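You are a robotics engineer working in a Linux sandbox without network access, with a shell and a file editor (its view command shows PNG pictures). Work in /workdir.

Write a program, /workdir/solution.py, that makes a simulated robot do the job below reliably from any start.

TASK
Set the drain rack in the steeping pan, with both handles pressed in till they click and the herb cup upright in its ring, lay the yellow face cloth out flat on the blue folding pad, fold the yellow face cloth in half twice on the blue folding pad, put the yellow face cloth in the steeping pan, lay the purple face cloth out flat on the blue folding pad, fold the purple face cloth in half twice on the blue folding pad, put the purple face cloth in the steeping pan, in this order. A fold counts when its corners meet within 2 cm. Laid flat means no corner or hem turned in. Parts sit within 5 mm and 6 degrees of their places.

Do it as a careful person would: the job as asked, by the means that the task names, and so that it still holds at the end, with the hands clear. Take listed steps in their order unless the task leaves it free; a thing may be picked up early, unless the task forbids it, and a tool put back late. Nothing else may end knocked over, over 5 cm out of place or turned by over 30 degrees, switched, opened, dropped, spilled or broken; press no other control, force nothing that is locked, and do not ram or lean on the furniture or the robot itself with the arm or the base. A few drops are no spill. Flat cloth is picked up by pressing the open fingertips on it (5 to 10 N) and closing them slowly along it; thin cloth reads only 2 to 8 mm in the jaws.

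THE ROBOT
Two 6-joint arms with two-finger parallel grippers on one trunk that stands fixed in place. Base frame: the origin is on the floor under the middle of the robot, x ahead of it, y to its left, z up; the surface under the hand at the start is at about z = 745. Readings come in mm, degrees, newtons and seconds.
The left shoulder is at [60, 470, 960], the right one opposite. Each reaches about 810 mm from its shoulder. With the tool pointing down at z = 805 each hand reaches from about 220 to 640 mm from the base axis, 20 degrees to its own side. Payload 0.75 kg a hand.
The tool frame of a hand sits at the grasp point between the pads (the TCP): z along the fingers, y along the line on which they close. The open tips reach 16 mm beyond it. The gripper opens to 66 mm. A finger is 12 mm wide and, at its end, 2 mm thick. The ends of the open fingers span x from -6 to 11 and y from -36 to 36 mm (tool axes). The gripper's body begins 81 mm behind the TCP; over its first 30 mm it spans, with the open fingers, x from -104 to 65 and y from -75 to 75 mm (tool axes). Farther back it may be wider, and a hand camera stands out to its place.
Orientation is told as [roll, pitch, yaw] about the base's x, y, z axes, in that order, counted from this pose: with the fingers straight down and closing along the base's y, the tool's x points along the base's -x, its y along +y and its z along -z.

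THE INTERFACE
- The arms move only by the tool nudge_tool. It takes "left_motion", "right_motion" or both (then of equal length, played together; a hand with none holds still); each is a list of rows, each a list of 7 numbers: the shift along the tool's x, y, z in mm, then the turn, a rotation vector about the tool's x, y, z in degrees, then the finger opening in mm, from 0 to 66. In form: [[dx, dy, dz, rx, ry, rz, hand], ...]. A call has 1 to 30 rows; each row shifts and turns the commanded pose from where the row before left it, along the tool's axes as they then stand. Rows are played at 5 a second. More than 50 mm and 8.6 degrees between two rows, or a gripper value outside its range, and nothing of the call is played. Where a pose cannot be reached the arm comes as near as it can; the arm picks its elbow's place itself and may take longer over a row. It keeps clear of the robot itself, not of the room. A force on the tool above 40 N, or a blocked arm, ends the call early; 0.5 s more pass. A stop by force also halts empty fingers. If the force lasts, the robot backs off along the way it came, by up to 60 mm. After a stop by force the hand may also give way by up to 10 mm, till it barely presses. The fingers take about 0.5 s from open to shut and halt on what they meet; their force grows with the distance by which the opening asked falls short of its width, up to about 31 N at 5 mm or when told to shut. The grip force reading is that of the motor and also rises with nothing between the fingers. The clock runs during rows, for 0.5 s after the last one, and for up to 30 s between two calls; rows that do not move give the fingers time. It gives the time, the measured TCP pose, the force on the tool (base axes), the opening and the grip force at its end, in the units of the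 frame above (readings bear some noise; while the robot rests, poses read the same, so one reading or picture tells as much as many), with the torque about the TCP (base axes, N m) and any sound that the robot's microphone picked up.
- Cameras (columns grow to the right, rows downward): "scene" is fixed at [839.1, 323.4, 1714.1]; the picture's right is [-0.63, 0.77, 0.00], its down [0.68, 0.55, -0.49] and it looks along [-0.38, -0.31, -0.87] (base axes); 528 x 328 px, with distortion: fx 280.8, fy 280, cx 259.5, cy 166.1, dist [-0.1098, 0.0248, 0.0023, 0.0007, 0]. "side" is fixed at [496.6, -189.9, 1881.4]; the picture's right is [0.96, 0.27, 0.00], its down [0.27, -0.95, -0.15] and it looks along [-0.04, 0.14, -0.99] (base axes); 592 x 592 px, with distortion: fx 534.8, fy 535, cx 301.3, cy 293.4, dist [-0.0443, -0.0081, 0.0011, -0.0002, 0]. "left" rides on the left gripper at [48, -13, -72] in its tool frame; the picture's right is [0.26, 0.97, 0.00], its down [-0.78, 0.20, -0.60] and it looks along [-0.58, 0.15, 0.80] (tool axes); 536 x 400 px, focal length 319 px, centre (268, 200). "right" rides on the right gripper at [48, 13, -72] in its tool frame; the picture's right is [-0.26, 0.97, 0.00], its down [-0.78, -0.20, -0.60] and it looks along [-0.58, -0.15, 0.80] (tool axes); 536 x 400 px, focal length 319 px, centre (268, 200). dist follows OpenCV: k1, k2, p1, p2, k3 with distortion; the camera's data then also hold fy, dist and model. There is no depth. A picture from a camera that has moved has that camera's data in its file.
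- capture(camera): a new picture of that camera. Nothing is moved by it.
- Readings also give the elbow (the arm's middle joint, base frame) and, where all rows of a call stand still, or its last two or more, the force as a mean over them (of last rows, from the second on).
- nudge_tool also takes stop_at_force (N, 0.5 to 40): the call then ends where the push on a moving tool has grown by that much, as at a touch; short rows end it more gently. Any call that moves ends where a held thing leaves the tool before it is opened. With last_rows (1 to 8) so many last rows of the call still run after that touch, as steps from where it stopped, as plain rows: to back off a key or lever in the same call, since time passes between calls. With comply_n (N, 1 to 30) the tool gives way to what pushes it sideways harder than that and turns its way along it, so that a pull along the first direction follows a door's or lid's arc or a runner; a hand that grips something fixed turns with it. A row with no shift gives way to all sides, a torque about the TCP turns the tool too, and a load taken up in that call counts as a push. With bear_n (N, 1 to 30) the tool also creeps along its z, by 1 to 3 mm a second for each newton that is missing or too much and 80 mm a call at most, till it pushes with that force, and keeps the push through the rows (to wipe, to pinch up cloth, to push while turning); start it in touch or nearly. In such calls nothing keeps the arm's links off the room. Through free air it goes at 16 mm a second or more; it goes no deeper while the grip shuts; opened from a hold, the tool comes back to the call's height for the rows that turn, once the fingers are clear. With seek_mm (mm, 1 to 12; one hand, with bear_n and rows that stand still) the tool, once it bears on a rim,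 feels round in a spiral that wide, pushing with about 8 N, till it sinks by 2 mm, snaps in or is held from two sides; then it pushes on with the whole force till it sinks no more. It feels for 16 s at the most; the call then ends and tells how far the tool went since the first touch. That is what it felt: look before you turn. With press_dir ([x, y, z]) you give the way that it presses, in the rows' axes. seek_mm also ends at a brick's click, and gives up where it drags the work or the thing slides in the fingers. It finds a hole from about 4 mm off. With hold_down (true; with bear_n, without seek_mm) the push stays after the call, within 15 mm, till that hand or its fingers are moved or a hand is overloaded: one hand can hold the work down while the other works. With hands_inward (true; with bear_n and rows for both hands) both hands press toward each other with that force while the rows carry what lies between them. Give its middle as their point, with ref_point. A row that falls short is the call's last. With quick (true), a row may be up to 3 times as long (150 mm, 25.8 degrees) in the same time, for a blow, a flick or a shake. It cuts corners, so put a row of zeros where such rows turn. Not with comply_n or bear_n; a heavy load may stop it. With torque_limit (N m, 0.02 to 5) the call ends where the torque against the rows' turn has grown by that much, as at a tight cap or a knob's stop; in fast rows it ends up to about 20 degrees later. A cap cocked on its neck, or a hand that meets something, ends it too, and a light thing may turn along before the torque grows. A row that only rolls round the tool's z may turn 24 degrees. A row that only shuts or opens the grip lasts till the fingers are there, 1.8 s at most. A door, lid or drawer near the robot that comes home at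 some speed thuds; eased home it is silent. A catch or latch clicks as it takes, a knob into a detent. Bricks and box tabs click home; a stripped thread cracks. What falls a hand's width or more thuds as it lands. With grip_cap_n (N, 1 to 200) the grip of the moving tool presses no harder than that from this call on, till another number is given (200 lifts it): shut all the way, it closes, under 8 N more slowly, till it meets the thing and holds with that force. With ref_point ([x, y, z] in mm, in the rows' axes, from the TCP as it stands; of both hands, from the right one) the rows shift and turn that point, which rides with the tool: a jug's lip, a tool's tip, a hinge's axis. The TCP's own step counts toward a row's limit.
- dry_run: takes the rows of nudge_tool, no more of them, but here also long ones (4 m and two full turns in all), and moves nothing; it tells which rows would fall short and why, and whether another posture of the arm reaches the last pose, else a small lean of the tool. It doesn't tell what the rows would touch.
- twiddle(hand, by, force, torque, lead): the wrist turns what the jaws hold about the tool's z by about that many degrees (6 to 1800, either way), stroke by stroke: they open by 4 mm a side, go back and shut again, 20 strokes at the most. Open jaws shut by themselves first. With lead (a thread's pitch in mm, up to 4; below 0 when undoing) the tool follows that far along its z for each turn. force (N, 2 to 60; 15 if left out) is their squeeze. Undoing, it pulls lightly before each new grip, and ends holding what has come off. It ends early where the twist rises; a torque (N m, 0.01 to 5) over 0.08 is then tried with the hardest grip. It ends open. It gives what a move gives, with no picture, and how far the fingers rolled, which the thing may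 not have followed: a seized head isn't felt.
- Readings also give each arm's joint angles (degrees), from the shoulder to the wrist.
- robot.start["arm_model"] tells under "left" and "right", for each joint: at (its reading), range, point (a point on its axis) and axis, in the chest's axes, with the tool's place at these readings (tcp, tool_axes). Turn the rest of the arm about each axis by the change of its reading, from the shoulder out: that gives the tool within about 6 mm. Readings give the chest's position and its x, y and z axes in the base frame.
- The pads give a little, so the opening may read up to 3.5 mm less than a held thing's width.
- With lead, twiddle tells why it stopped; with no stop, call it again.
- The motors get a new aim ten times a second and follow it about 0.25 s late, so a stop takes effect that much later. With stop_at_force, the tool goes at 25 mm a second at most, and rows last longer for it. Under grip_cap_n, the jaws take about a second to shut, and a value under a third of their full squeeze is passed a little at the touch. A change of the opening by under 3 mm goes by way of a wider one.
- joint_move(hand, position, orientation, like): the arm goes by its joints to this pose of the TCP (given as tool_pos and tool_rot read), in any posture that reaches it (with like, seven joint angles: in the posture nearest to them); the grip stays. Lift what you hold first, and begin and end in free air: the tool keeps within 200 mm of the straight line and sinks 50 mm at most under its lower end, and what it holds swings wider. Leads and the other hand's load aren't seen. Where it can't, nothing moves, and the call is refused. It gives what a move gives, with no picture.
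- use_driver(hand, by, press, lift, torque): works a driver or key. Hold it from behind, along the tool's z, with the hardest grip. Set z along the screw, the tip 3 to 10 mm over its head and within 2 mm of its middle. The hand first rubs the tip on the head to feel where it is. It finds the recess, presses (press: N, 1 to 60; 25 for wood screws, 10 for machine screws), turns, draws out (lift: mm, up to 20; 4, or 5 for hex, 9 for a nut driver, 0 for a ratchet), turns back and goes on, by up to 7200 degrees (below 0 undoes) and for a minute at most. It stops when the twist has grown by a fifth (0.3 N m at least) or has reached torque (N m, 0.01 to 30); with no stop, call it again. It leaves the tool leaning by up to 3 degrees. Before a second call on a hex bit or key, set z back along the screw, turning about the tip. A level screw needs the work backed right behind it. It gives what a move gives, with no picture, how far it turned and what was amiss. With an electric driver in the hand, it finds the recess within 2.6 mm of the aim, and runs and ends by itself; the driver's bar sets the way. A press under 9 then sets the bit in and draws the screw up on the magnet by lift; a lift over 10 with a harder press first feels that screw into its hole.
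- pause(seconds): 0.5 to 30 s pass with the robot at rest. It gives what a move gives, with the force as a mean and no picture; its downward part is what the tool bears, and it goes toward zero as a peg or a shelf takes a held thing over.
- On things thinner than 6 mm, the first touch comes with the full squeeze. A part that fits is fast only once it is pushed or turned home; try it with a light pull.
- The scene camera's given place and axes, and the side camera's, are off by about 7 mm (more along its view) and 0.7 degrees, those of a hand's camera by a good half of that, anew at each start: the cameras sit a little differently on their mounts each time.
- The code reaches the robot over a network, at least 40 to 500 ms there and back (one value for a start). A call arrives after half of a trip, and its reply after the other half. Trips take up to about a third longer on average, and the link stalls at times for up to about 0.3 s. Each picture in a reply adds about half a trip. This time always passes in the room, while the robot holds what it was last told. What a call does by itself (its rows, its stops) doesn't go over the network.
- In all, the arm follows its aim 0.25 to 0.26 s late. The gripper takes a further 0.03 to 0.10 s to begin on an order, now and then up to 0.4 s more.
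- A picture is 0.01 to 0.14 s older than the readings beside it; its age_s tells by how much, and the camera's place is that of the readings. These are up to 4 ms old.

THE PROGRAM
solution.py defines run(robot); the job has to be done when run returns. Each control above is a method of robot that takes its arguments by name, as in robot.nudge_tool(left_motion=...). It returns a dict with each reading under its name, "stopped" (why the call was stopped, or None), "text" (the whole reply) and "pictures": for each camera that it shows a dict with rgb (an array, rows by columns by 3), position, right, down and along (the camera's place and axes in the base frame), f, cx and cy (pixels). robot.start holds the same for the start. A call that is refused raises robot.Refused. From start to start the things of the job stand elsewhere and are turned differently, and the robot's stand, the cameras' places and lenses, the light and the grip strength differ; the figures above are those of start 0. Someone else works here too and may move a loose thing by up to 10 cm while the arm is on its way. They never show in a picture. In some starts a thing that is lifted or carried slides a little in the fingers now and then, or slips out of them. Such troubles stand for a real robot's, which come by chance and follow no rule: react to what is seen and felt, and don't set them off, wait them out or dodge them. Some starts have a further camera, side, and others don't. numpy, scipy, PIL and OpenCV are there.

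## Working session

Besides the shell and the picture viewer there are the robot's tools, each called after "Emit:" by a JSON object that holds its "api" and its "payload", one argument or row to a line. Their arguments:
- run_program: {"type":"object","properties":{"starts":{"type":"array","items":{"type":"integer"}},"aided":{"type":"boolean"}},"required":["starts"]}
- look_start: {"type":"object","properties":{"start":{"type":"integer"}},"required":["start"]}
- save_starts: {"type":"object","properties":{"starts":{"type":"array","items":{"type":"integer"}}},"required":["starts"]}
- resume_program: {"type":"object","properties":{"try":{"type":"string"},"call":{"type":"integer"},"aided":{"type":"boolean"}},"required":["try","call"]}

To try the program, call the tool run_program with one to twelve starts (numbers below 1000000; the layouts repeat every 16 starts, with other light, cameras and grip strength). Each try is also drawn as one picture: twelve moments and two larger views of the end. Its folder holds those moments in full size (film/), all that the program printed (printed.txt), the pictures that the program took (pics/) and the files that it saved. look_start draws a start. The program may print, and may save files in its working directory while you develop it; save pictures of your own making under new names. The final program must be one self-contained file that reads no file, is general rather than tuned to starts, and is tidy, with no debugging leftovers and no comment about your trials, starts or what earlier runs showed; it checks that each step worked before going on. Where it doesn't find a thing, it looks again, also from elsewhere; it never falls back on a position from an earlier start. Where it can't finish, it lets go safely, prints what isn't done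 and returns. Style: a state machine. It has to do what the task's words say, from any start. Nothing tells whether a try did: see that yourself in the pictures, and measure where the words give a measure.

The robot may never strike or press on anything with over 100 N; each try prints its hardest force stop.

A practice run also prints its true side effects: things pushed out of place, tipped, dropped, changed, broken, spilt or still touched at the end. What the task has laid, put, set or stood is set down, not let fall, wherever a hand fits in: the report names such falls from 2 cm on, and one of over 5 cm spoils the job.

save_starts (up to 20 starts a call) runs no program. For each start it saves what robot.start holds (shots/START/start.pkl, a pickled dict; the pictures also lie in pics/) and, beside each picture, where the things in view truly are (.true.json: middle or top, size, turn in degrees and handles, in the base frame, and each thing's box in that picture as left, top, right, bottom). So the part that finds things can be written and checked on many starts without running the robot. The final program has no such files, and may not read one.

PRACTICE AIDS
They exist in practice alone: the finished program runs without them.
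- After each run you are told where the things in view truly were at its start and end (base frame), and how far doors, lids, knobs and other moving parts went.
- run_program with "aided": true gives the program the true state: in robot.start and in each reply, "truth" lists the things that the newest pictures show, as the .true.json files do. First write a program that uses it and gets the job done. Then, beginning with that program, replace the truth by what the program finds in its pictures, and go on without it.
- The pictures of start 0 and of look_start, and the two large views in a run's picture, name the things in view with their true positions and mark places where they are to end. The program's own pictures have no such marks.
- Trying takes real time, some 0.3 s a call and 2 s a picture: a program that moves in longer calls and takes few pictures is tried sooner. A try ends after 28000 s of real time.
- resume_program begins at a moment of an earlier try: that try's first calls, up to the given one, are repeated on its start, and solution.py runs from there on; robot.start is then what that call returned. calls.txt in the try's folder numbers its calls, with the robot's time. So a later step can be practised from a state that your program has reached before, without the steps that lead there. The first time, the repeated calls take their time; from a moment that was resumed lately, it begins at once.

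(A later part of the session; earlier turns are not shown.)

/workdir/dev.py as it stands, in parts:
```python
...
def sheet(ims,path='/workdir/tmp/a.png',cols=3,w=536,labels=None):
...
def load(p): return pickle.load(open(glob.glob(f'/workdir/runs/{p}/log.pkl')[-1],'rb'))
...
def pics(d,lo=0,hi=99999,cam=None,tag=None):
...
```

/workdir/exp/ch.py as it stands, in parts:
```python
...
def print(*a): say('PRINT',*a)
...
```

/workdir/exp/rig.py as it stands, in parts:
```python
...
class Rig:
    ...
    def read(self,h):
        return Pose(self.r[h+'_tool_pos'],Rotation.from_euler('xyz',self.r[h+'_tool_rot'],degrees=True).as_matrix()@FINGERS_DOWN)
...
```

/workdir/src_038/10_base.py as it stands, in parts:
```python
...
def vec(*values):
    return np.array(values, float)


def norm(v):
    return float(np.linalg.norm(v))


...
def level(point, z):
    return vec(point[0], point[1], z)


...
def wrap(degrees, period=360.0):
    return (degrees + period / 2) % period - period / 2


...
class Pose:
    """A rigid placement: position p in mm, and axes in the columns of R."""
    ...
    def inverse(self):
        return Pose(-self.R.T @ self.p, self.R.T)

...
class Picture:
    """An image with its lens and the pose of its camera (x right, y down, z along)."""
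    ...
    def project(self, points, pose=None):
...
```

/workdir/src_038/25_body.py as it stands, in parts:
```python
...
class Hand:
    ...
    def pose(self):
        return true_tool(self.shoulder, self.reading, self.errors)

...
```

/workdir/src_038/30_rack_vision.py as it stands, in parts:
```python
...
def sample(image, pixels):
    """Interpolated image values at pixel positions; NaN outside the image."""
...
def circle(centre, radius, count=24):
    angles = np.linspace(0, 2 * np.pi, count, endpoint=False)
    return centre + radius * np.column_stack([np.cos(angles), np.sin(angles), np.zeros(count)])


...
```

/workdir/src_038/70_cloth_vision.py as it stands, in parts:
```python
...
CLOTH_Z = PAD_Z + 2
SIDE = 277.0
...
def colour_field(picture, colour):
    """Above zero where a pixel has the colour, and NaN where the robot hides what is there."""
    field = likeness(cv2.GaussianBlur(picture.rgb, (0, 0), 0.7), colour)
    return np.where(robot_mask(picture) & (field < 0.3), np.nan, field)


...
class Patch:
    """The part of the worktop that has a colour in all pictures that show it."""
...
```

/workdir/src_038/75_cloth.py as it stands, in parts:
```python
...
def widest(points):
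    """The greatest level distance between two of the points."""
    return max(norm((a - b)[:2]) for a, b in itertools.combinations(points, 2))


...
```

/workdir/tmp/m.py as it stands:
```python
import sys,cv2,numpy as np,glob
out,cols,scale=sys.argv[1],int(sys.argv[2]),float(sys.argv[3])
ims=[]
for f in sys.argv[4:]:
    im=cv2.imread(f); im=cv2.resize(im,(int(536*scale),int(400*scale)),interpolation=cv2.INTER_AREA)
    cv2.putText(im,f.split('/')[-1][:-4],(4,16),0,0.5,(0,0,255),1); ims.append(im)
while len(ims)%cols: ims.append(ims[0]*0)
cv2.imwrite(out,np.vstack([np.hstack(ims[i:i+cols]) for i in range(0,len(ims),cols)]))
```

View /workdir/tmp/apan.png

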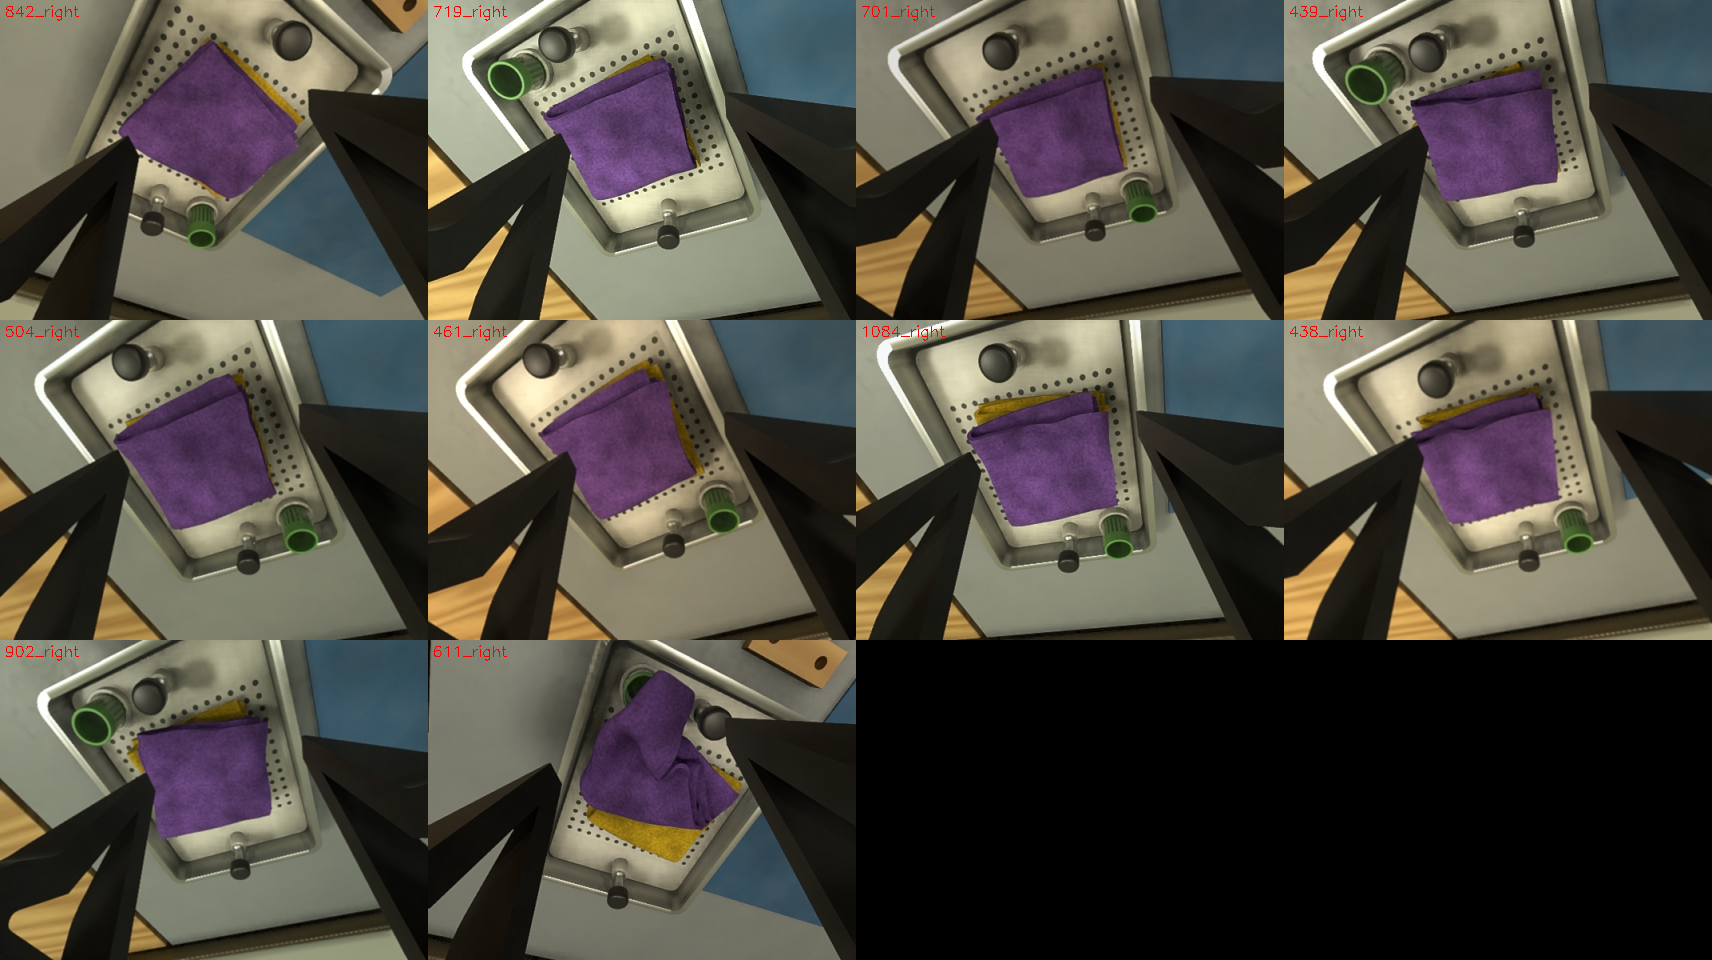

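```bash
cd /workdir && cat dev.py | head -50; sed -n '/^class Picture/,/^class /p' src/10_base.py | head -50; grep -n "def finger_mask" -A14 src/*.py
```

```text
import pickle,cv2,numpy as np,glob,json,sys
exec(open('/workdir/src/10_base.py').read())
def sheet(ims,path='/workdir/tmp/a.png',cols=3,w=536,labels=None):
    out=[]
    h=max(int(round(i.shape[0]*w/i.shape[1])) for i in ims)
    h=min(h,w)
    for k,im in enumerate(ims):
        if im.ndim==2: im=cv2.cvtColor(im.astype(np.uint8),cv2.COLOR_GRAY2RGB)
        s=min(w/im.shape[1],h/im.shape[0])
        im=cv2.resize(im,None,fx=s,fy=s,interpolation=cv2.INTER_AREA if s<1 else cv2.INTER_CUBIC)
        c=np.zeros((h,w,3),np.uint8); c[:min(h,im.shape[0]),:min(w,im.shape[1])]=im[:h,:w,::-1]
        cv2.putText(c,str(labels[k] if labels is not None else k),(4,16),0,0.5,(0,0,255),2 if w>400 else 1); out.append(c)
    while len(out)%cols: out.append(np.zeros_like(out[0]))
    cv2.imwrite(path,np.vstack([np.hstack(out[i:i+cols]) for i in range(0,len(out),cols)]))
def load(p): return pickle.load(open(glob.glob(f'/workdir/runs/{p}/log.pkl')[-1],'rb'))
def tool(r,h): return Pose(r[h+'_tool_pos'],Rotation.from_euler('xyz',r[h+'_tool_rot'],degrees=True).as_matrix()@FINGERS_DOWN)
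np.set_printoptions(precision=2,suppress=True,linewidth=180)
import os
def rundir(s,k=-1): return sorted(glob.glob(f'/workdir/runs/*_start{s}'))[k] if isinstance(s,int) else glob.glob(f'/workdir/runs/{s}')[-1]
def pics(d,lo=0,hi=99999,cam=None,tag=None):
    out=[]
    for f in sorted(glob.glob(rundir(d)+'/P/*.pkl')):
        n=int(f[-8:-4])
        if not lo<=n<=hi: continue
        e=pickle.load(open(f,'rb'))
        if cam and e['cam'] not in cam or tag and tag not in e['tag']: continue
        p=Picture.__new__(Picture); p.rgb=cv2.imdecode(e['rgb'],1); p.pose=Pose(e['p'],e['R']); p.K=e['K']; p.dist=e['dist']; p.n=n; p.e=e; p.cam=e['cam']; p.tag=e['tag']
        p.tool=None; p.balls=e.get('balls',np.zeros((0,4)))
        if p.cam in e['hands']: h=e['hands'][p.cam]; p.tool=Pose(h['p'],h['R']); p.opening=h['opening']
        out.append(p)
    return out
def showp(P,cols=3,w=400): sheet([p.rgb for p in P],cols=cols,w=w,labels=[f'{p.n} {p.cam} {p.tag}' for p in P])
class Picture:
    """An image with its lens and the pose of its camera (x right, y down, z along)."""

    def __init__(self, data):
        self.rgb = np.ascontiguousarray(data["rgb"], np.uint8)
        axes = np.column_stack([data["right"], data["down"], data["along"]])
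        self.pose = Pose(data["position"], Rotation.from_matrix(axes).as_matrix())
        self.K = np.array([[data["f"], 0, data["cx"] - 0.5], [0, data.get("fy", data["f"]), data["cy"] - 0.5], [0, 0, 1]])
        self.dist = np.array(data.get("dist", np.zeros(5)), float)

    def project(self, points, pose=None):
        pose = pose or self.pose
        q = (np.asarray(points, float) - pose.p) @ pose.R
        xy = q[..., :2] / np.maximum(q[..., 2:], 1.0)
        if self.dist.any():
            k1, k2, p1, p2, k3 = self.dist
            x, y = xy[..., 0], xy[..., 1]
            r2 = np.minimum(x * x + y * y, 2.0)
            gain = 1 + r2 * (k1 + r2 * (k2 + r2 * k3))
            xy = np.stack([x * gain + 2 * p1 * x * y + p2 * (r2 + 2 * x * x),
                           y * gain + p1 * (r2 + 2 * y * y) + 2 * p2 * x * y], -1)
        return xy * np.diag(self.K)[:2] + self.K[:2, 2]

    def rays(self, pixels):
        pixels = np.asarray(pixels, float)
        xy = cv2.undistortPoints(pixels.reshape(-1, 1, 2), self.K, self.dist).reshape(pixels.shape)
        return np.concatenate([xy, np.ones(pixels.shape[:-1] + (1,))], -1) @ self.pose.R.T

    def at_height(self, pixels, z):
        rays = self.rays(pixels)
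        return self.pose.p + rays * ((z - self.pose.p[2]) / np.minimum(rays[..., 2], -1e-3))[..., None]
src/45_parts.py:13:def finger_mask(picture):
src/45_parts.py-14-    """The pixels of a hand's picture that its own fingers cover."""
src/45_parts.py-15-    mask = np.zeros(picture.rgb.shape[:2], np.uint8)
src/45_parts.py-16-    for side in (-1, 1):
src/45_parts.py-17-        points = picture.tool.apply((FINGER_OUTLINE + vec(0, picture.opening / 2, 0)) * (1, side, 1))
src/45_parts.py-18-        cv2.fillConvexPoly(mask, cv2.convexHull(np.clip(picture.project(points), -3000, 3000).astype(np.int32)), 1)
src/45_parts.py-19-    return mask > 0
src/45_parts.py-20-
src/45_parts.py-21-
src/45_parts.py-22-def darkness(picture):
src/45_parts.py-23-    return -np.log(cv2.GaussianBlur(picture.rgb.max(2).astype(np.float32), (0, 0), 0.7) + 8)
src/45_parts.py-24-
src/45_parts.py-25-
src/45_parts.py-26-def blackness(picture):
src/45_parts.py-27-    """Darkness that does not count where it has the colour of a cloth or of the cup."""
```

```bash
cd /workdir && cat > tmp/g3.py <<'E'
from dev import *
for f in sorted(glob.glob('/workdir/src/[2-7]*.py')): exec(open(f).read())
def met(P,colour,z):
    p=Patch(P,colour,z)
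    if not p.found: return 'none'
    c,s,a=cv2.minAreaRect(p.rim[:,:2].astype(np.float32))
    hull=cv2.contourArea(cv2.convexHull(p.rim[:,:2].astype(np.float32)))
    return 'sides %3.0f %3.0f fill %.2f hull %.2f area %.2f ang %3.0f unseen %d'%(min(s),max(s),p.area/(s[0]*s[1]),p.area/hull,p.area/(SIDE/2)**2,wrap(a,90),len(p.unseen)),np.round(c)
mount=None
for s in (156,157,158,159,160,161,163,164,166,167):
    d=f'runs/038_start{s}/pics'; fs=sorted(glob.glob(d+'/*_right.png'),key=lambda f:int(os.path.basename(f).split('_')[0]))
    f=fs[-5]; j=json.load(open(f[:-3]+'json')); j['rgb']=cv2.imread(f)[...,::-1]; p=Picture(j)
    if mount is None:
        ax=np.array([[-0.26,0.97,0],[-0.78,-0.20,-0.60],[-0.58,-0.15,0.80]]).T; mount=Pose(vec(48,13,-72),Rotation.from_matrix(ax).as_matrix())
    p.tool=p.pose@mount.inverse(); p.opening=66; p.balls=np.zeros((0,4))
    print(s,met([p],'purple',749+10+24+12))
for f in sorted(glob.glob('runs/03[567]_*/rec.pkl')):
    for r in pickle.load(open(f,'rb')):
        for l in r.get('looks',[]):
            if l['state']=='CHECK_CLOTH' and l['true'] is not None:
                P=[q for n in l['n'] for q in pics(f.split('/')[1],n,n)]
                if P: print(f[5:17],r['colour'][0],len(P),int(widest(l['true'])),met(P,r['colour'],r['shelf'][2]+12),np.round(r['shelf'][:2]))
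E
timeout 100 ./py tmp/g3.py
```

```text
156 ('sides 140 157 fill 0.89 hull 1.00 area 1.03 ang  -2 unseen 75', array([ 496., -278.]))
157 ('sides 129 143 fill 0.93 hull 1.00 area 0.89 ang  -8 unseen 62', array([ 481., -378.]))
158 ('sides 158 164 fill 0.69 hull 0.94 area 0.93 ang -28 unseen 3', array([ 507., -353.]))
159 ('sides 125 128 fill 0.95 hull 1.00 area 0.80 ang  -8 unseen 42', array([ 521., -311.]))
160 ('sides 145 148 fill 0.93 hull 1.00 area 1.04 ang -10 unseen 49', array([ 546., -316.]))
161 ('sides 140 144 fill 0.94 hull 1.00 area 0.98 ang   0 unseen 67', array([ 482., -372.]))
163 ('sides 131 138 fill 0.89 hull 0.98 area 0.84 ang  -4 unseen 50', array([ 491., -414.]))
164 ('sides 145 154 fill 0.93 hull 1.00 area 1.08 ang  -0 unseen 83', array([ 509., -274.]))
166 ('sides 146 148 fill 0.91 hull 1.01 area 1.03 ang  -7 unseen 59', array([ 545., -327.]))
167 ('sides 139 142 fill 0.88 hull 0.99 area 0.91 ang -12 unseen 0', array([ 543., -316.]))
035_start120 y 1 23 ('sides 132 163 fill 0.91 hull 1.01 area 1.02 ang   0 unseen 18', array([ 486., -396.])) [ 498. -384.]
035_start120 y 1 20 ('sides 133 158 fill 0.88 hull 1.01 area 0.97 ang  -4 unseen 13', array([ 478., -391.])) [ 498. -384.]
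035_start120 y 1 31 ('sides 149 154 fill 0.93 hull 1.01 area 1.11 ang  -6 unseen 50', array([ 494., -383.])) [ 498. -384.]
035_start121 y 1 25 ('sides 144 147 fill 0.95 hull 1.01 area 1.05 ang  -9 unseen 43', array([ 543., -325.])) [ 551. -329.]
035_start121 p 1 23 ('sides 140 145 fill 0.90 hull 0.98 area 0.95 ang   0 unseen 96', array([ 546., -328.])) [ 551. -329.]
035_start121 p 1 17 ('sides 132 160 fill 0.88 hull 0.99 area 0.97 ang   0 unseen 55', array([ 544., -326.])) [ 551. -329.]
035_start122 y 1 22 ('sides 133 171 fill 0.86 hull 1.00 area 1.02 ang  -1 unseen 17', array([ 481., -280.])) [ 501. -277.]
035_start122 y 1 21 ('sides 133 172 fill 0.89 hull 1.00 area 1.07 ang  -9 unseen 21', array([ 482., -269.])) [ 501. -277.]
035_start122 y 1 29 ('sides 131 170 fill 0.84 hull 0.99 area 0.97 ang   2 unseen 7', array([ 474., -277.])) [ 501. -277.]
035_start124 y 1 19 ('sides 144 150 fill 0.93 hull 1.00 area 1.05 ang   9 unseen 35', array([ 507., -286.])) [ 499. -276.]
035_start124 p 1 20 ('sides 124 172 fill 0.81 hull 0.99 area 0.90 ang   7 unseen 39', array([ 468., -279.])) [ 499. -276.]
035_start125 y 1 25 ('sides 134 155 fill 0.87 hull 1.00 area 0.94 ang   3 unseen 25', array([ 487., -387.])) [ 502. -376.]
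035_start125 p 1 18 ('sides 129 151 fill 0.81 hull 0.96 area 0.82 ang -12 unseen 85', array([ 484., -385.])) [ 502. -376.]
035_start126 y 1 27 ('sides 146 151 fill 0.95 hull 1.00 area 1.09 ang  -2 unseen 0', array([ 548., -334.])) [ 550. -324.]
035_start126 p 1 21 ('sides 138 148 fill 0.89 hull 0.99 area 0.95 ang  14 unseen 70', array([ 547., -336.])) [ 550. -324.]
035_start127 y 1 39 ('sides 143 151 fill 0.93 hull 0.99 area 1.05 ang  -2 unseen 27', array([ 553., -337.])) [ 547. -336.]
035_start129 y 1 28 ('sides 148 156 fill 0.90 hull 1.00 area 1.08 ang  -0 unseen 0', array([ 498., -388.])) [ 501. -382.]
035_start129 p 1 28 ('sides 136 143 fill 0.94 hull 1.00 area 0.96 ang  -3 unseen 73', array([ 487., -381.])) [ 501. -382.]
035_start130 y 1 26 ('sides 148 150 fill 0.95 hull 1.01 area 1.10 ang  -6 unseen 50', array([ 490., -287.])) [ 500. -286.]
035_start131 y 1 24 ('sides 136 148 fill 0.90 hull 0.99 area 0.94 ang  -9 unseen 0', array([ 483., -428.])) [ 502. -429.]
035_start131 p 1 30 ('sides 126 151 fill 0.88 hull 0.97 area 0.88 ang  -5 unseen 78', array([ 482., -443.])) [ 502. -429.]
036_start135 y 1 11 ('sides 144 144 fill 0.97 hull 1.00 area 1.05 ang  -2 unseen 44', array([ 542., -324.])) [ 547. -330.]
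036_start135 p 1 34 ('sides 135 151 fill 0.88 hull 1.00 area 0.93 ang  -4 unseen 52', array([ 540., -333.])) [ 547. -330.]
036_start136 y 1 21 ('sides 145 146 fill 0.95 hull 1.01 area 1.05 ang  -3 unseen 0', array([ 490., -377.])) [ 498. -384.]
036_start138 y 1 16 ('sides 145 146 fill 0.96 hull 1.01 area 1.06 ang  -6 unseen 47', array([ 488., -264.])) [ 499. -274.]
036_start139 y 1 15 ('sides 144 146 fill 0.93 hull 1.00 area 1.02 ang  -1 unseen 0', array([ 499., -326.])) [ 503. -327.]
036_start140 y 1 18 ('sides 145 149 fill 0.95 hull 1.00 area 1.07 ang  -4 unseen 0', array([ 495., -269.])) [ 500. -277.]
036_start140 p 1 20 ('sides 137 143 fill 0.95 hull 0.99 area 0.97 ang  -2 unseen 86', array([ 488., -272.])) [ 500. -277.]
036_start141 y 1 21 ('sides 143 145 fill 0.96 hull 1.01 area 1.04 ang  -3 unseen 35', array([ 495., -365.])) [ 503. -376.]
036_start141 p 1 18 ('sides 136 144 fill 0.94 hull 0.99 area 0.96 ang   0 unseen 72', array([ 496., -368.])) [ 503. -376.]
036_start143 y 1 14 ('sides 143 146 fill 0.94 hull 1.01 area 1.03 ang  -8 unseen 0', array([ 536., -344.])) [ 547. -338.]
037_start144 y 1 29 ('sides 146 148 fill 0.94 hull 1.00 area 1.06 ang  -5 unseen 0', array([ 536., -328.])) [ 542. -330.]
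037_start146 y 1 16 ('sides 144 147 fill 0.95 hull 1.01 area 1.06 ang -12 unseen 0', array([ 490., -275.])) [ 500. -283.]
037_start148 y 1 19 ('sides 143 146 fill 0.97 hull 0.99 area 1.05 ang  -2 unseen 0', array([ 489., -279.])) [ 495. -279.]
037_start149 y 1 11 ('sides 138 144 fill 0.94 hull 1.01 area 0.97 ang  -3 unseen 0', array([ 543., -328.])) [ 551. -327.]
037_start150 y 1 17 ('sides 142 151 fill 0.96 hull 1.01 area 1.07 ang -11 unseen 2', array([ 542., -324.])) [ 550. -329.]
037_start150 p 1 130 ('sides 148 172 fill 0.72 hull 0.98 area 0.95 ang  18 unseen 57', array([ 520., -347.])) [ 550. -329.]
037_start151 y 1 26 ('sides 146 148 fill 0.95 hull 1.01 area 1.07 ang   0 unseen 39', array([ 537., -326.])) [ 544. -331.]
037_start151 p 1 14 ('sides 130 140 fill 0.95 hull 0.99 area 0.89 ang  -4 unseen 93', array([ 534., -336.])) [ 544. -331.]
037_start152 y 1 12 ('sides 138 146 fill 0.96 hull 1.01 area 1.01 ang -11 unseen 33', array([ 483., -383.])) [ 494. -386.]
037_start153 y 1 16 ('sides 145 147 fill 0.94 hull 0.99 area 1.04 ang  -3 unseen 0', array([ 545., -332.])) [ 550. -330.]
037_start153 p 1 17 ('sides 133 154 fill 0.93 hull 1.01 area 0.99 ang  -2 unseen 71', array([ 538., -332.])) [ 550. -330.]
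037_start155 y 1 17 ('sides 145 146 fill 0.96 hull 1.00 area 1.06 ang  -3 unseen 0', array([ 504., -322.])) [ 506. -328.]
```

```bash
cd /workdir && cat > tmp/g4.py <<'E'
from dev import *
for f in sorted(glob.glob('/workdir/src/[2-7]*.py')): exec(open(f).read())
ims=[];L=[];out=[]
for f in sorted(glob.glob('runs/03[67]_*/rec.pkl')):
    d=f.split('/')[1]; P=None
    for r in pickle.load(open(f,'rb')):
        for e in r.get('ev',[]):
            if e['kind']=='stack': st=e
            if e['kind']=='scoop':
                q=pics(d,e['n']-2,e['n']+1,tag='lifted')
                if not q: continue
                p=q[0]; im=p.rgb.copy(); c=st['est']; ax=st['axes']
                out.append((d,r['colour'],p,c,ax,e))
                for a in (6,18,30):
                    for b in (6,18,30,42):
                        u=p.project(level(c[0]+vec(a,b)@ax,CLOTH_Z+3)); cv2.circle(im,tuple(int(x) for x in u),2,(255,0,0),-1)
                ims.append(im); L.append(f"{d[-3:]} {r['colour'][0]} {e['jaw']:.1f}")
pickle.dump(out,open('tmp/lifted.pkl','wb'))
sheet(ims[-15:],cols=5,w=380,labels=L[-15:])
E
timeout 100 ./py tmp/g4.py
```

```text
(no output)
```

View /workdir/tmp/a.png

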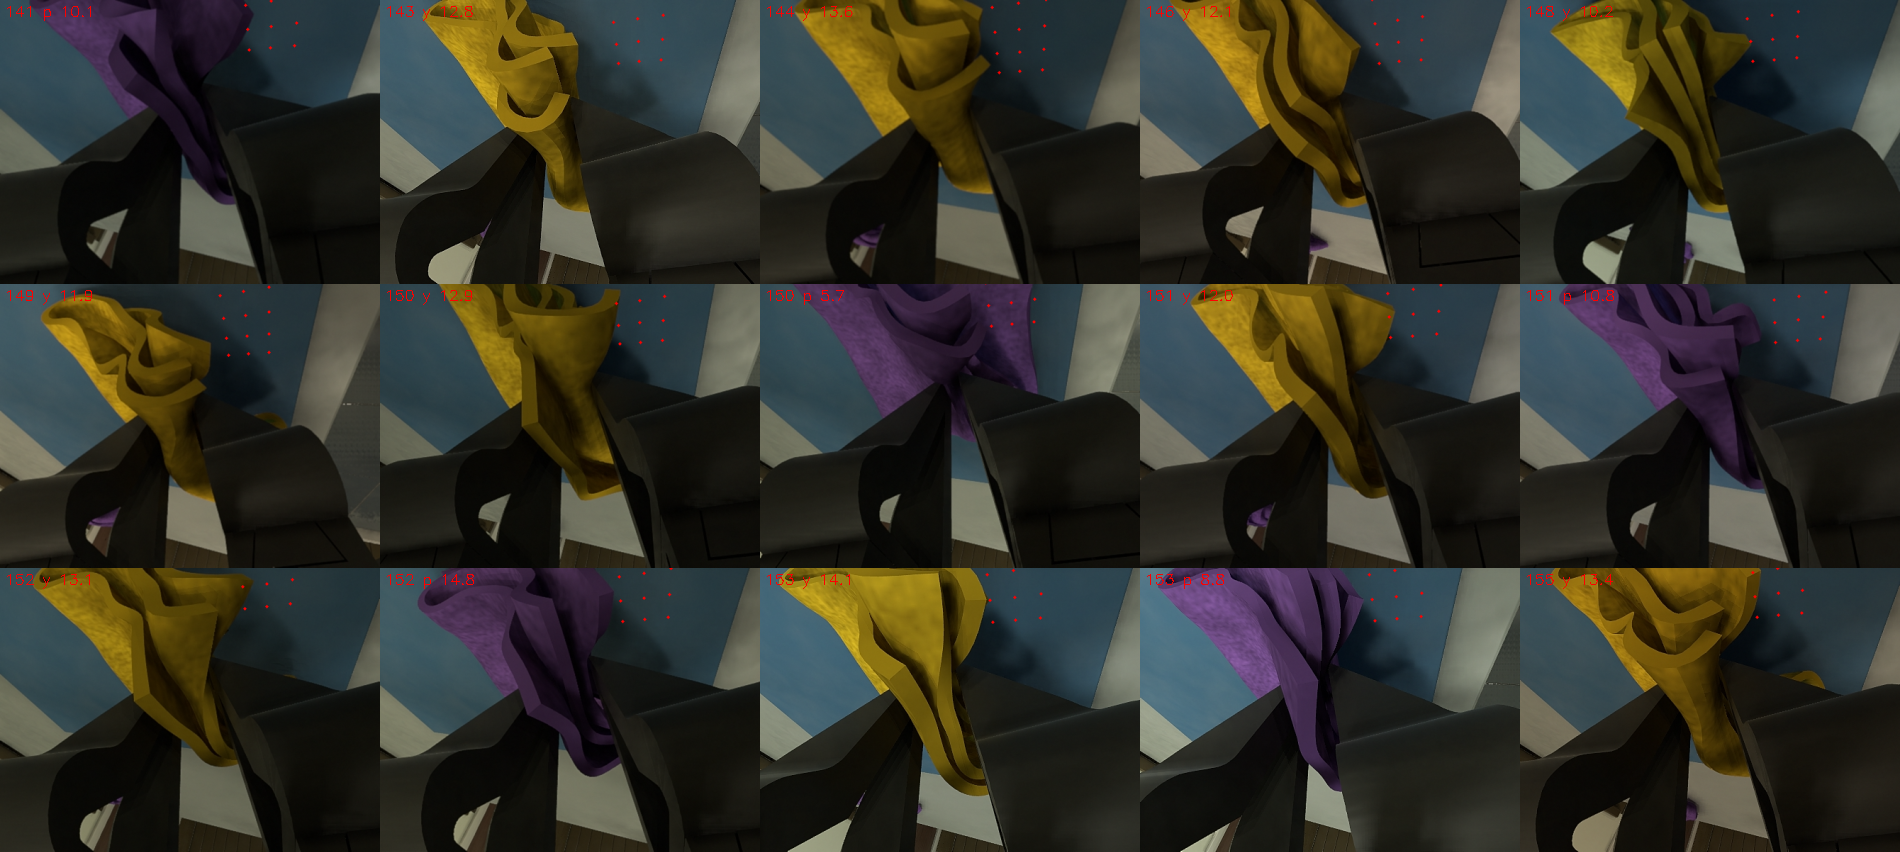

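```bash
cd /workdir && cat > tmp/g5.py <<'E'
from dev import *
for f in sorted(glob.glob('/workdir/src/[2-7]*.py')): exec(open(f).read())
for f in sorted(glob.glob('runs/03[567]_*/rec.pkl')):
    d=f.split('/')[1]; row=[]
    for r in pickle.load(open(f,'rb')):
        for e in r.get('ev',[]):
            if e['kind']=='stack': st=e
            if e['kind']=='scoop':
                q=pics(d,e['n']-2,e['n']+1,tag='lifted')
                if not q: continue
                p=q[0]; c=st['est']; ax=st['axes']; F=colour_field(p,r['colour']); s=''
                for A,B in (((8,12,16,20),(20,28,36,44,52)),((10,15,20,25),(25,35,45,55)),((5,10,15),(25,35,45,55))):
                    pts=np.array([level(c[0]+vec(a,b)@ax,CLOTH_Z+3) for a in A for b in B]); v=sample(F,p.project(pts))
                    s+=' %d/%d'%((v>0).sum(),(v<=0).sum())
                zb=None if e['true'] is None else int(e['true'][0,2]-749)
                print(d[-3:],r['colour'][0],'jaw %4.1f'%e['jaw'],s,'zB',zb,'lift',int(e['tips'][2]-749))
E
timeout 100 ./py tmp/g5.py
```

```text
120 y jaw  8.2  0/13 0/8 0/7 zB 76 lift 60
120 y jaw 10.8  0/13 0/8 0/7 zB 59 lift 57
120 y jaw 11.3  0/19 0/12 0/9 zB 59 lift 59
121 y jaw 14.2  0/19 0/12 0/10 zB 53 lift 57
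121 p jaw  9.5  0/20 0/14 0/12 zB 67 lift 58
121 p jaw 16.6  0/20 0/16 0/12 zB 63 lift 60
122 y jaw  8.3  0/16 0/12 0/9 zB 66 lift 60
122 y jaw 11.1  0/14 0/9 0/8 zB 63 lift 58
122 y jaw 10.6  0/20 0/13 0/11 zB 58 lift 64
124 y jaw 11.4  0/20 0/16 0/12 zB 52 lift 59
124 p jaw  9.7  0/20 0/16 0/12 zB 59 lift 61
125 y jaw 12.2  0/20 0/14 0/12 zB 61 lift 63
125 p jaw 10.4  0/15 0/10 0/9 zB 67 lift 56
126 y jaw 12.9  0/20 0/14 0/12 zB 64 lift 57
126 p jaw 10.9  1/19 3/13 0/12 zB 63 lift 66
127 y jaw 11.2  5/11 7/9 2/10 zB 48 lift 56
129 y jaw 11.3  0/20 1/15 0/12 zB 50 lift 58
129 p jaw 11.5  1/19 3/13 0/12 zB 47 lift 58
130 y jaw 12.6  0/18 0/12 0/9 zB 65 lift 60
131 y jaw 16.9  0/16 0/10 0/9 zB 58 lift 58
131 p jaw 12.0  0/20 0/16 0/12 zB 56 lift 63
135 y jaw 11.6  0/19 0/16 0/12 zB 49 lift 58
135 p jaw 13.6  0/16 0/14 0/9 zB 60 lift 60
136 y jaw 11.3  0/20 0/16 0/12 zB 50 lift 56
138 y jaw 12.7  0/20 0/16 0/12 zB 64 lift 59
139 y jaw 11.2  0/20 0/16 0/12 zB 66 lift 62
139 p jaw 10.1  0/20 0/13 0/11 zB 62 lift 60
140 y jaw  9.9  0/16 0/16 0/12 zB 57 lift 62
140 p jaw  8.6  0/20 2/14 0/12 zB 53 lift 62
141 y jaw 10.3  0/20 0/12 0/10 zB 64 lift 61
141 p jaw 10.1  0/20 0/16 0/12 zB 64 lift 60
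143 y jaw 12.8  0/20 0/16 0/12 zB 57 lift 61
144 y jaw 13.6  0/20 0/13 0/11 zB 42 lift 53
146 y jaw 12.1  0/20 0/16 0/12 zB 57 lift 58
148 y jaw 10.2  0/20 0/16 0/12 zB 52 lift 57
149 y jaw 11.9  0/20 0/16 0/12 zB 53 lift 58
150 y jaw 12.9  0/20 0/14 0/12 zB 53 lift 59
150 p jaw  5.7  13/3 16/0 8/4 zB 6 lift 62
151 y jaw 12.0  0/20 0/16 0/12 zB 56 lift 57
151 p jaw 10.8  0/20 0/16 0/12 zB 51 lift 59
152 y jaw 13.1  0/16 0/16 0/12 zB 59 lift 63
152 p jaw 14.8  0/20 0/16 0/12 zB 63 lift 59
153 y jaw 14.1  0/20 0/16 0/12 zB 58 lift 58
153 p jaw  8.8  0/20 0/16 0/12 zB 64 lift 62
155 y jaw 13.4  0/20 0/16 0/12 zB 58 lift 63
```

```bash
cd /workdir && cat > tmp/g6.py <<'E'
import pickle,glob,numpy as np,itertools
np.set_printoptions(linewidth=200,suppress=True,precision=2)
def wide(c): return max(np.linalg.norm((a-b)[:2]) for a,b in itertools.combinations(c,2))
rows=[]
for f in sorted(glob.glob('runs/03[67]_*/rec.pkl')):
    for r in pickle.load(open(f,'rb')):
        ev=r.get('ev',[]); mids=[e for e in ev if e['kind']=='mid']
        for e in ev:
            if e['kind']=='stack' and e['true'] is not None and mids:
                a=(e['true']-e['true'][0])@e['axes'].T; b=(e['before']-e['before'][0])@e['axes'].T
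                jaw=r.get('fold_twice_Pl',{}).get('jaw',np.nan); g=r['v'].get('END_GAP',[0,np.nan])[1]
                m0=mids[0]; e0=((m0['est'][1]-m0['est'][0])@m0['axes'].T)[1]
                if wide(a)<40: rows.append((int(f[5:8]),g,jaw,len(mids),e0,b[1,1],a[1,1],a[3,1]-a[2,1],wide(a),a[3,1],a[3,0]-a[2,0]))
                break
R=np.array(rows)
print('run END jaw nmid est0 estL2 trueL2 overhang wide Topy topx-l3x')
for r in R[np.lexsort((R[:,5],R[:,2]>5.1))]: print(r.round(1))
X=np.column_stack([np.ones(len(R)),R[:,5],R[:,2]>5.1]); 
for k,n in((7,'overhang'),(6,'L2'),(8,'wide')):
    c=np.linalg.lstsq(X,R[:,k],rcond=None)[0]; print(n,c,np.std(R[:,k]-X@c))
E
timeout 60 ./py tmp/g6.py
```

```text
run END jaw nmid est0 estL2 trueL2 overhang wide Topy topx-l3x
[ 36.  -12.    4.6   2.   -3.  -14.7 -14.2  14.   26.4  -9.2  -2.8]
[ 36.  -12.    4.4   2.   -2.  -14.  -11.4  19.5  21.5  -0.6  -2.7]
[ 36.  -12.    4.1   2.   -4.1 -13.9 -13.3  15.9  23.   -7.1   2.6]
[ 36.  -12.    4.5   2.  -11.3 -13.4 -14.8  27.9  34.2  -4.9  -4.7]
[ 36.  -12.    4.1   2.    0.5 -13.  -16.   17.   21.5  -2.   -0.1]
[ 36.  -12.    5.    3.   -3.5 -12.6 -14.4  13.8  18.9  -2.6   4.6]
[ 36.  -12.    4.2   2.   -5.3 -11.7 -15.   14.   22.2  -3.9   1.9]
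[ 36.  -12.    4.5   2.   -4.3 -11.5  -2.9  23.3  27.5   4.2 -14.5]
[ 36.  -12.    4.8   2.   -2.2 -11.  -10.7  12.4  21.5  -5.4  -6.4]
[ 36.  -12.    4.3   2.    0.5 -11.  -10.   18.1  21.1   4.  -10.9]
[ 36.   -8.    4.2   2.   -1.2 -10.6  -5.9  16.   17.5   0.1   0.8]
[ 36.  -12.    4.2   2.   -8.9 -10.4 -12.5  15.2  22.4  -5.3  -3.2]
[ 36.   -8.    4.    3.   -0.8 -10.2 -12.   12.9  20.5   1.8  14.1]
[ 37.   -6.    4.8   1.   -8.3  -9.3 -10.3  11.   13.    2.7   0.4]
[36.  -8.   4.6  2.  -8.  -9.  -8.7 15.5 17.5  1.3 -6.3]
[37.  -6.   5.1  1.  -7.5 -8.5  4.1 19.1 19.2 13.4  2.4]
[36.  -8.   4.   2.  -4.9 -8.4 -4.1 16.  18.   0.9 -2.8]
[36.  -8.   4.3  2.  -4.6 -8.3  1.1 17.5 25.5 19.5 14.6]
[36.  -8.   3.9  2.  -0.7 -7.5 -7.  17.  22.  -2.   0.1]
[36.  -8.   4.   2.  -4.8 -7.4 -6.1 18.  18.   5.  -0.8]
[36.  -8.   3.8  2.   1.3 -7.1 -9.  21.1 21.1  3.2 -0.7]
[36.  -8.   4.3  2.   1.3 -7.1  1.  18.  18.  13.1 -1.3]
[37.  -6.   5.   1.  -5.2 -6.2 -6.2 12.2 13.9  5.9 -6.7]
[37.  -6.   4.8  1.  -2.7 -3.7 -6.  10.9 15.6  3.9 11.1]
[ 36.  -12.    4.6   3.    5.7  -3.3 -21.1  13.1  32.7 -17.2  -4.7]
[ 36.  -12.    4.9   3.    1.7  -2.3  -2.2  16.5  19.4  -0.4  -4.6]
[ 36.  -12.    6.4   3.   -2.5 -14.8 -15.9   9.1  21.  -11.9   2.8]
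[ 36.  -12.    6.4   2.   -5.3 -13.7 -12.9   5.1  14.8  -2.9   6.9]
[ 36.  -12.    5.4   2.   -4.8 -13.6 -11.   13.   14.4   1.1   3.9]
[ 36.  -12.    6.8   2.   -1.1 -12.8 -12.8  11.8  16.    3.2  -3.7]
[ 36.  -12.    6.    2.   -2.  -12.5 -12.1  10.1  13.2   1.   -3.8]
[ 36.  -12.    6.4   2.   -1.5 -12.4 -11.9  15.8  24.   -0.9 -12.2]
[ 36.  -12.    5.9   2.   -3.5 -11.8 -11.1  14.1  14.6   2.9  -3.6]
[ 36.  -12.    6.6   2.   -2.5 -11.1 -10.   10.   14.8  -3.   -5. ]
[ 36.  -12.    6.8   3.   -4.7 -10.9 -14.1  17.3  21.5  -2.   -8.5]
[ 37.   -6.    6.5   1.   -9.8 -10.8 -12.1   5.   14.9   2.   -0.9]
[ 37.   -6.    5.5   1.   -9.5 -10.5 -13.2   3.   15.8  -1.1   0.1]
[ 36.   -8.    5.4   2.   -4.7  -9.3 -10.   17.   35.8 -15.9  -5.1]
[ 37.   -6.    6.6   1.   -8.   -9.  -10.9  -0.   14.3   2.9   1. ]
[ 36.   -8.    6.8   2.   -5.2  -8.9 -13.1   6.1  14.3  -0.1  -2.9]
[ 36.   -8.    6.8   2.   -4.2  -8.7 -10.   12.   16.6  -3.   -4.1]
[37.  -6.   6.2  1.  -7.5 -8.5 -4.  12.9 14.9  3.  -6.1]
[36.  -8.   5.3  2.  -2.3 -8.4 -9.  19.1 21.1  1.  -8.7]
[37.  -6.   7.   1.  -7.  -8.  -7.  14.  14.3  7.  -2.9]
[37.  -6.   6.7  1.  -6.9 -7.9 -6.1  7.1 11.   5.  -6.9]
[37.  -6.   6.   1.  -6.6 -7.6 -5.  17.1 17.3  7.  -2.4]
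[37.  -6.   5.4  1.  -6.3 -7.3 -5.  10.  15.7  2.   7. ]
[37.  -6.   6.5  1.  -6.1 -7.1 -7.5 13.1 17.8 -1.6 -1.1]
[ 37.   -6.    5.5   1.   -5.8  -6.8 -14.2  13.   16.6   1.    0.4]
[37.  -6.   5.5  1.  -5.7 -6.7 -2.  16.  16.  11.   0.1]
[ 37.   -6.    6.1   1.   -5.6  -6.6 -10.9   2.3  11.   -1.7  -3.8]
[37.  -6.   6.2  1.  -5.5 -6.5 -7.9 10.  15.8 -4.9 -2.2]
[37.  -6.   6.3  1.  -5.1 -6.1 -7.1 13.  21.  -6.1  0.2]
[37.  -6.   5.4  1.  -5.  -6.  -3.9 14.1 14.3  3.5  2.4]
[37.  -6.   7.2  1.  -4.7 -5.7 -4.   6.1 12.6 -3.9  4.9]
[37.  -6.   6.2  1.  -4.7 -5.7 -6.  13.  13.6 -0.   0. ]
[37.  -6.   6.9  1.  -4.5 -5.5 -5.9 10.1 13.9 -1.7  4.8]
[ 37.   -6.    6.7   2.    1.9  -5.4 -14.    7.   14.9  -4.    6. ]
[37.  -6.   6.3  1.  -4.1 -5.1 -3.6 12.5 17.8  0.6 -7.1]
[37.  -6.   6.6  1.  -3.7 -4.7 -5.1 13.1 14.3  5.  -5.9]
[37.  -6.   7.8  2.   3.9 -4.5 -2.1 17.1 18.   7.1 -5.6]
[37.  -6.   5.2  2.  -3.5 -4.5 -4.  14.  24.1 -1.8 -2.2]
[37.  -6.   5.2  3.  -0.5 -4.5 -8.  13.  18.9  3.  -1. ]
[37.  -6.   5.2  2.  -1.7 -4.1 -4.9 14.8 16.2  4.1 -6.4]
[37.  -6.   6.4  3.   1.9 -4.1 -6.9 14.  14.  -0.  -0.4]
[37.  -6.   7.9  1.  -3.  -4.  -3.1 10.9 18.4 14.9  4.2]
[37.  -6.   5.3  1.  -2.7 -3.7 -4.4 16.1 19.6 -3.2 -1. ]
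[37.  -6.   5.2  1.  -2.2 -3.2  2.  11.9 19.2  5.2 -6.2]
[37.  -6.   6.5  1.  -1.2 -2.2 -5.  10.1 14.9 -0.9 10.9]
[37.  -6.   6.8  1.  -1.  -2.  -3.1 14.1 15.2  4.  -5.9]
overhang [16.86  0.05 -4.91] 4.087257582246558
L2 [-0.71  0.85 -0.78] 3.963793333795423
wide [19.41 -0.19 -4.09] 4.394716559217464
```

```bash
cd /workdir && for r in runs/03[0123]_*; do echo "== $r"; diff <(cat src_037/[1-8]*.py) $r/solution.py >/dev/null; tail -42 $r/solution.py | grep -v "^$" | cut -c1-220 | tail -30; done 2>&1 | tail -130; ./py tmp/m.py tmp/a156.png 4 0.7 $(ls runs/038_start156/pics/*.png | awk -F/ '{split($4,a,"_"); if (a[1]+0>300 && a[1]+0<420) print}' | head -24)
```

```text
== runs/031_start105
    f=Part.in_hand
    def g(self,P,held):
        r=f(self,P,held)
        if r is not held: d=held.inverse()@r; say('   slid',d.p,rotvec(d.R))
        return r
    Part.in_hand=g
    b=Body(Spy(robot)); rack=full_calib(b); A=assemble(b,rack); A.view(A.pan.p); brief(b)
    for h in b.hands: b.reset(h,parked(h))
    say('ASSEMBLED',b.robot.n)
    return b,A
def run(robot):
    b=resumed(robot,'029'); b.tag='free'
    W=Laundry(b,Pose(vec(495,5,PAD_Z),np.eye(3)),'yellow',Pose(vec(548,-330,759),np.eye(3)),np.array([[0,0,0,1.]]))
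    tr=b.travel
    def travel(ways,**k):
        r=tr(ways,**k)
        for h in ways: say('  ',h.side[0],h.tips,'err',h.pose.p-h.goal.p,'F',h.force.round(),h.opening)
        b.look('side' if 'side' in b.fixed else 'scene'); tsay(b,0)
        return r
    b.travel=travel
    for k in range(2):
        W.pull_free(b.right); say('LEFT jaw',b.left.opening); b.look(b.right); b.look(b.left); t=tcloth(b,0,'scene')
        if t['top_z']<830: say('FREE',k); break
    b.travel=tr
    # short rows
    b.travel({h:[parked(h)] for h in b.hands},speed=200,opening=OPEN)
    far=parked(b.left); far=Pose(vec(170,120,1000),far.R@turn(vec(0,-40,0)))
    r=b.travel({b.left:[far,parked(b.left)],b.right:[parked(b.right).shifted(vec(100,0,0)),parked(b.right).shifted(vec(0,60,60))]},speed=200)
    for h in b.hands: show(b,h,'after short'); say(h.adrift)
    for h in b.hands: b.reset(h,parked(h)); show(b,h,'reset'); say(b.robot.last[h.side+'_joint angles'])
== runs/032_start105
        if r is not held: d=held.inverse()@r; say('   slid',d.p,rotvec(d.R))
        return r
    Part.in_hand=g
    b=Body(Spy(robot)); rack=full_calib(b); A=assemble(b,rack); A.view(A.pan.p); brief(b)
    for h in b.hands: b.reset(h,parked(h))
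    say('ASSEMBLED',b.robot.n)
    return b,A
def run(robot):
    b=resumed(robot,'029'); b.tag='free'
    W=Laundry(b,Pose(vec(495,5,PAD_Z),np.eye(3)),'yellow',Pose(vec(548,-330,759),np.eye(3)),np.array([[0,0,0,1.]]))
    R,L=b.right,b.left
    def st(tag):
        b.look('scene'); c=np.array(tcloth(b,0)['own_corners']); tip=R.pose.apply(vec(3.5,-R.opening/2,16))
        say(tag,'R',tip,'F',R.force.round(),'L',L.tips,L.force.round(),L.opening,'corner in tool',R.pose.inverse().apply(c[0]),int(norm(c[0]-tip))); return norm(c[0]-tip)>45
    for h in b.hands: b.reset(h,h.pose.shifted(UP*5))
    def pose(p,az,roll,lean=5): return at_tips(vec(*p),turn(vec(roll,0,0))@tilted(az,lean))
    b.travel({R:[pose((380,-100,PAD_Z+370),0,35)],L:[parked(L)]})
    b.go(R,pose((410,110,PAD_Z+270),0,35),pose((410,-80,PAD_Z+40),0,35),speed=130); st('trailed')
    taking=holding(L,vec(410,10,PAD_Z+4),-90,35)
    b.go(L,taking.shifted(vec(0,40,80)),taking.shifted(UP*10),speed=120,opening=OPEN,free=False)
    W.bear_down({L:taking},{L:4}); b.grip([L],0,2.4); b.go(L,taking.shifted(UP*30),speed=50,free=False); st('taken')
    b.look('side'); b.look(R)
    for name,az,roll,lean in(('y',0,35,5),('y0',0,5,5),('x+',80,0,5),('back',0,-25,5),('x+y',40,20,5),('-y',150,10,5)):
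        p0=pose((410,-70,PAD_Z+45),az,roll,lean)
        b.go(R,p0,speed=80,free=False)
        for d in (15,30,45,60,75,90):
            s=b.go(R,p0.shifted(vec(0,-d,0)),speed=40,free=False,ease=False)
            if st(f'{name} {d}'): say('FREE'); b.look(R); b.look('side'); return
            if s: break
        b.look(R)
== runs/033_start105
    f=Part.in_hand
    def g(self,P,held):
        r=f(self,P,held)
        if r is not held: d=held.inverse()@r; say('   slid',d.p,rotvec(d.R))
        return r
    Part.in_hand=g
    b=Body(Spy(robot)); rack=full_calib(b); A=assemble(b,rack); A.view(A.pan.p); brief(b)
    for h in b.hands: b.reset(h,parked(h))
    say('ASSEMBLED',b.robot.n)
    return b,A
def run(robot):
    b=resumed(robot,'029'); b.tag='free'
    W=Laundry(b,Pose(vec(495,5,PAD_Z),np.eye(3)),'yellow',Pose(vec(548,-330,759),np.eye(3)),np.array([[0,0,0,1.]]))
    R,L=b.right,b.left
    def st(tag):
        b.look('scene'); c=np.array(tcloth(b,0)['own_corners']); tip=R.pose.apply(vec(3.5,-R.opening/2,16))
        say(tag,'R',tip,'F',R.force.round(),R.opening,'corner in tool',R.pose.inverse().apply(c[0]),int(norm(c[0]-tip))); return norm(c[0]-tip)>50
    for h in b.hands: b.reset(h,h.pose.shifted(UP*5))
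    b.travel({R:[holding(R,vec(400,-60,PAD_Z+330),90,35)],L:[parked(L)]})
    b.go(R,holding(R,vec(410,-80,PAD_Z+90),90,25),speed=130); st('low')
    free=False
    for name,cap,secs in(('shut',200,1.0),('cap',12,2.0),('shut2',200,0.2)):
        b.grip([R],0,secs,grip_cap_n=cap); b.grip([R],0,1.0); st(name); b.grip([R],OPEN,0.8); b.go(R,R.pose.shifted(UP*60)); 
        if st(name+' open'): free=True; say('FREE'); break
        b.go(R,R.pose.shifted(-UP*60))
    if not free:
        p=holding(R,vec(410,-80,PAD_Z+4),90,15); b.go(R,p.shifted(UP*10),speed=80,opening=44,free=False); W.bear_down({R:p},{R:6}); b.grip([R],0,2.0); st('pinched'); b.go(R,R.pose.shifted(UP*40),free=False); st('up'); b.
        W.let_go({R:STRAIGHT_UP}); st('after pinch'); b.look(R)
    p=holding(L,vec(420,160,PAD_Z),-60,15); b.go(L,p.shifted(UP*80),p.shifted(UP*8),opening=30); W.bear_down({L:p},{L:9}); show(b,L,'pressed')
    s=b.go(R,R.pose.shifted(vec(0,-30,30)),stop_at_force=0.5); say(s); b.grip([R],R.asked,0.6); show(b,L,'after stop')
```

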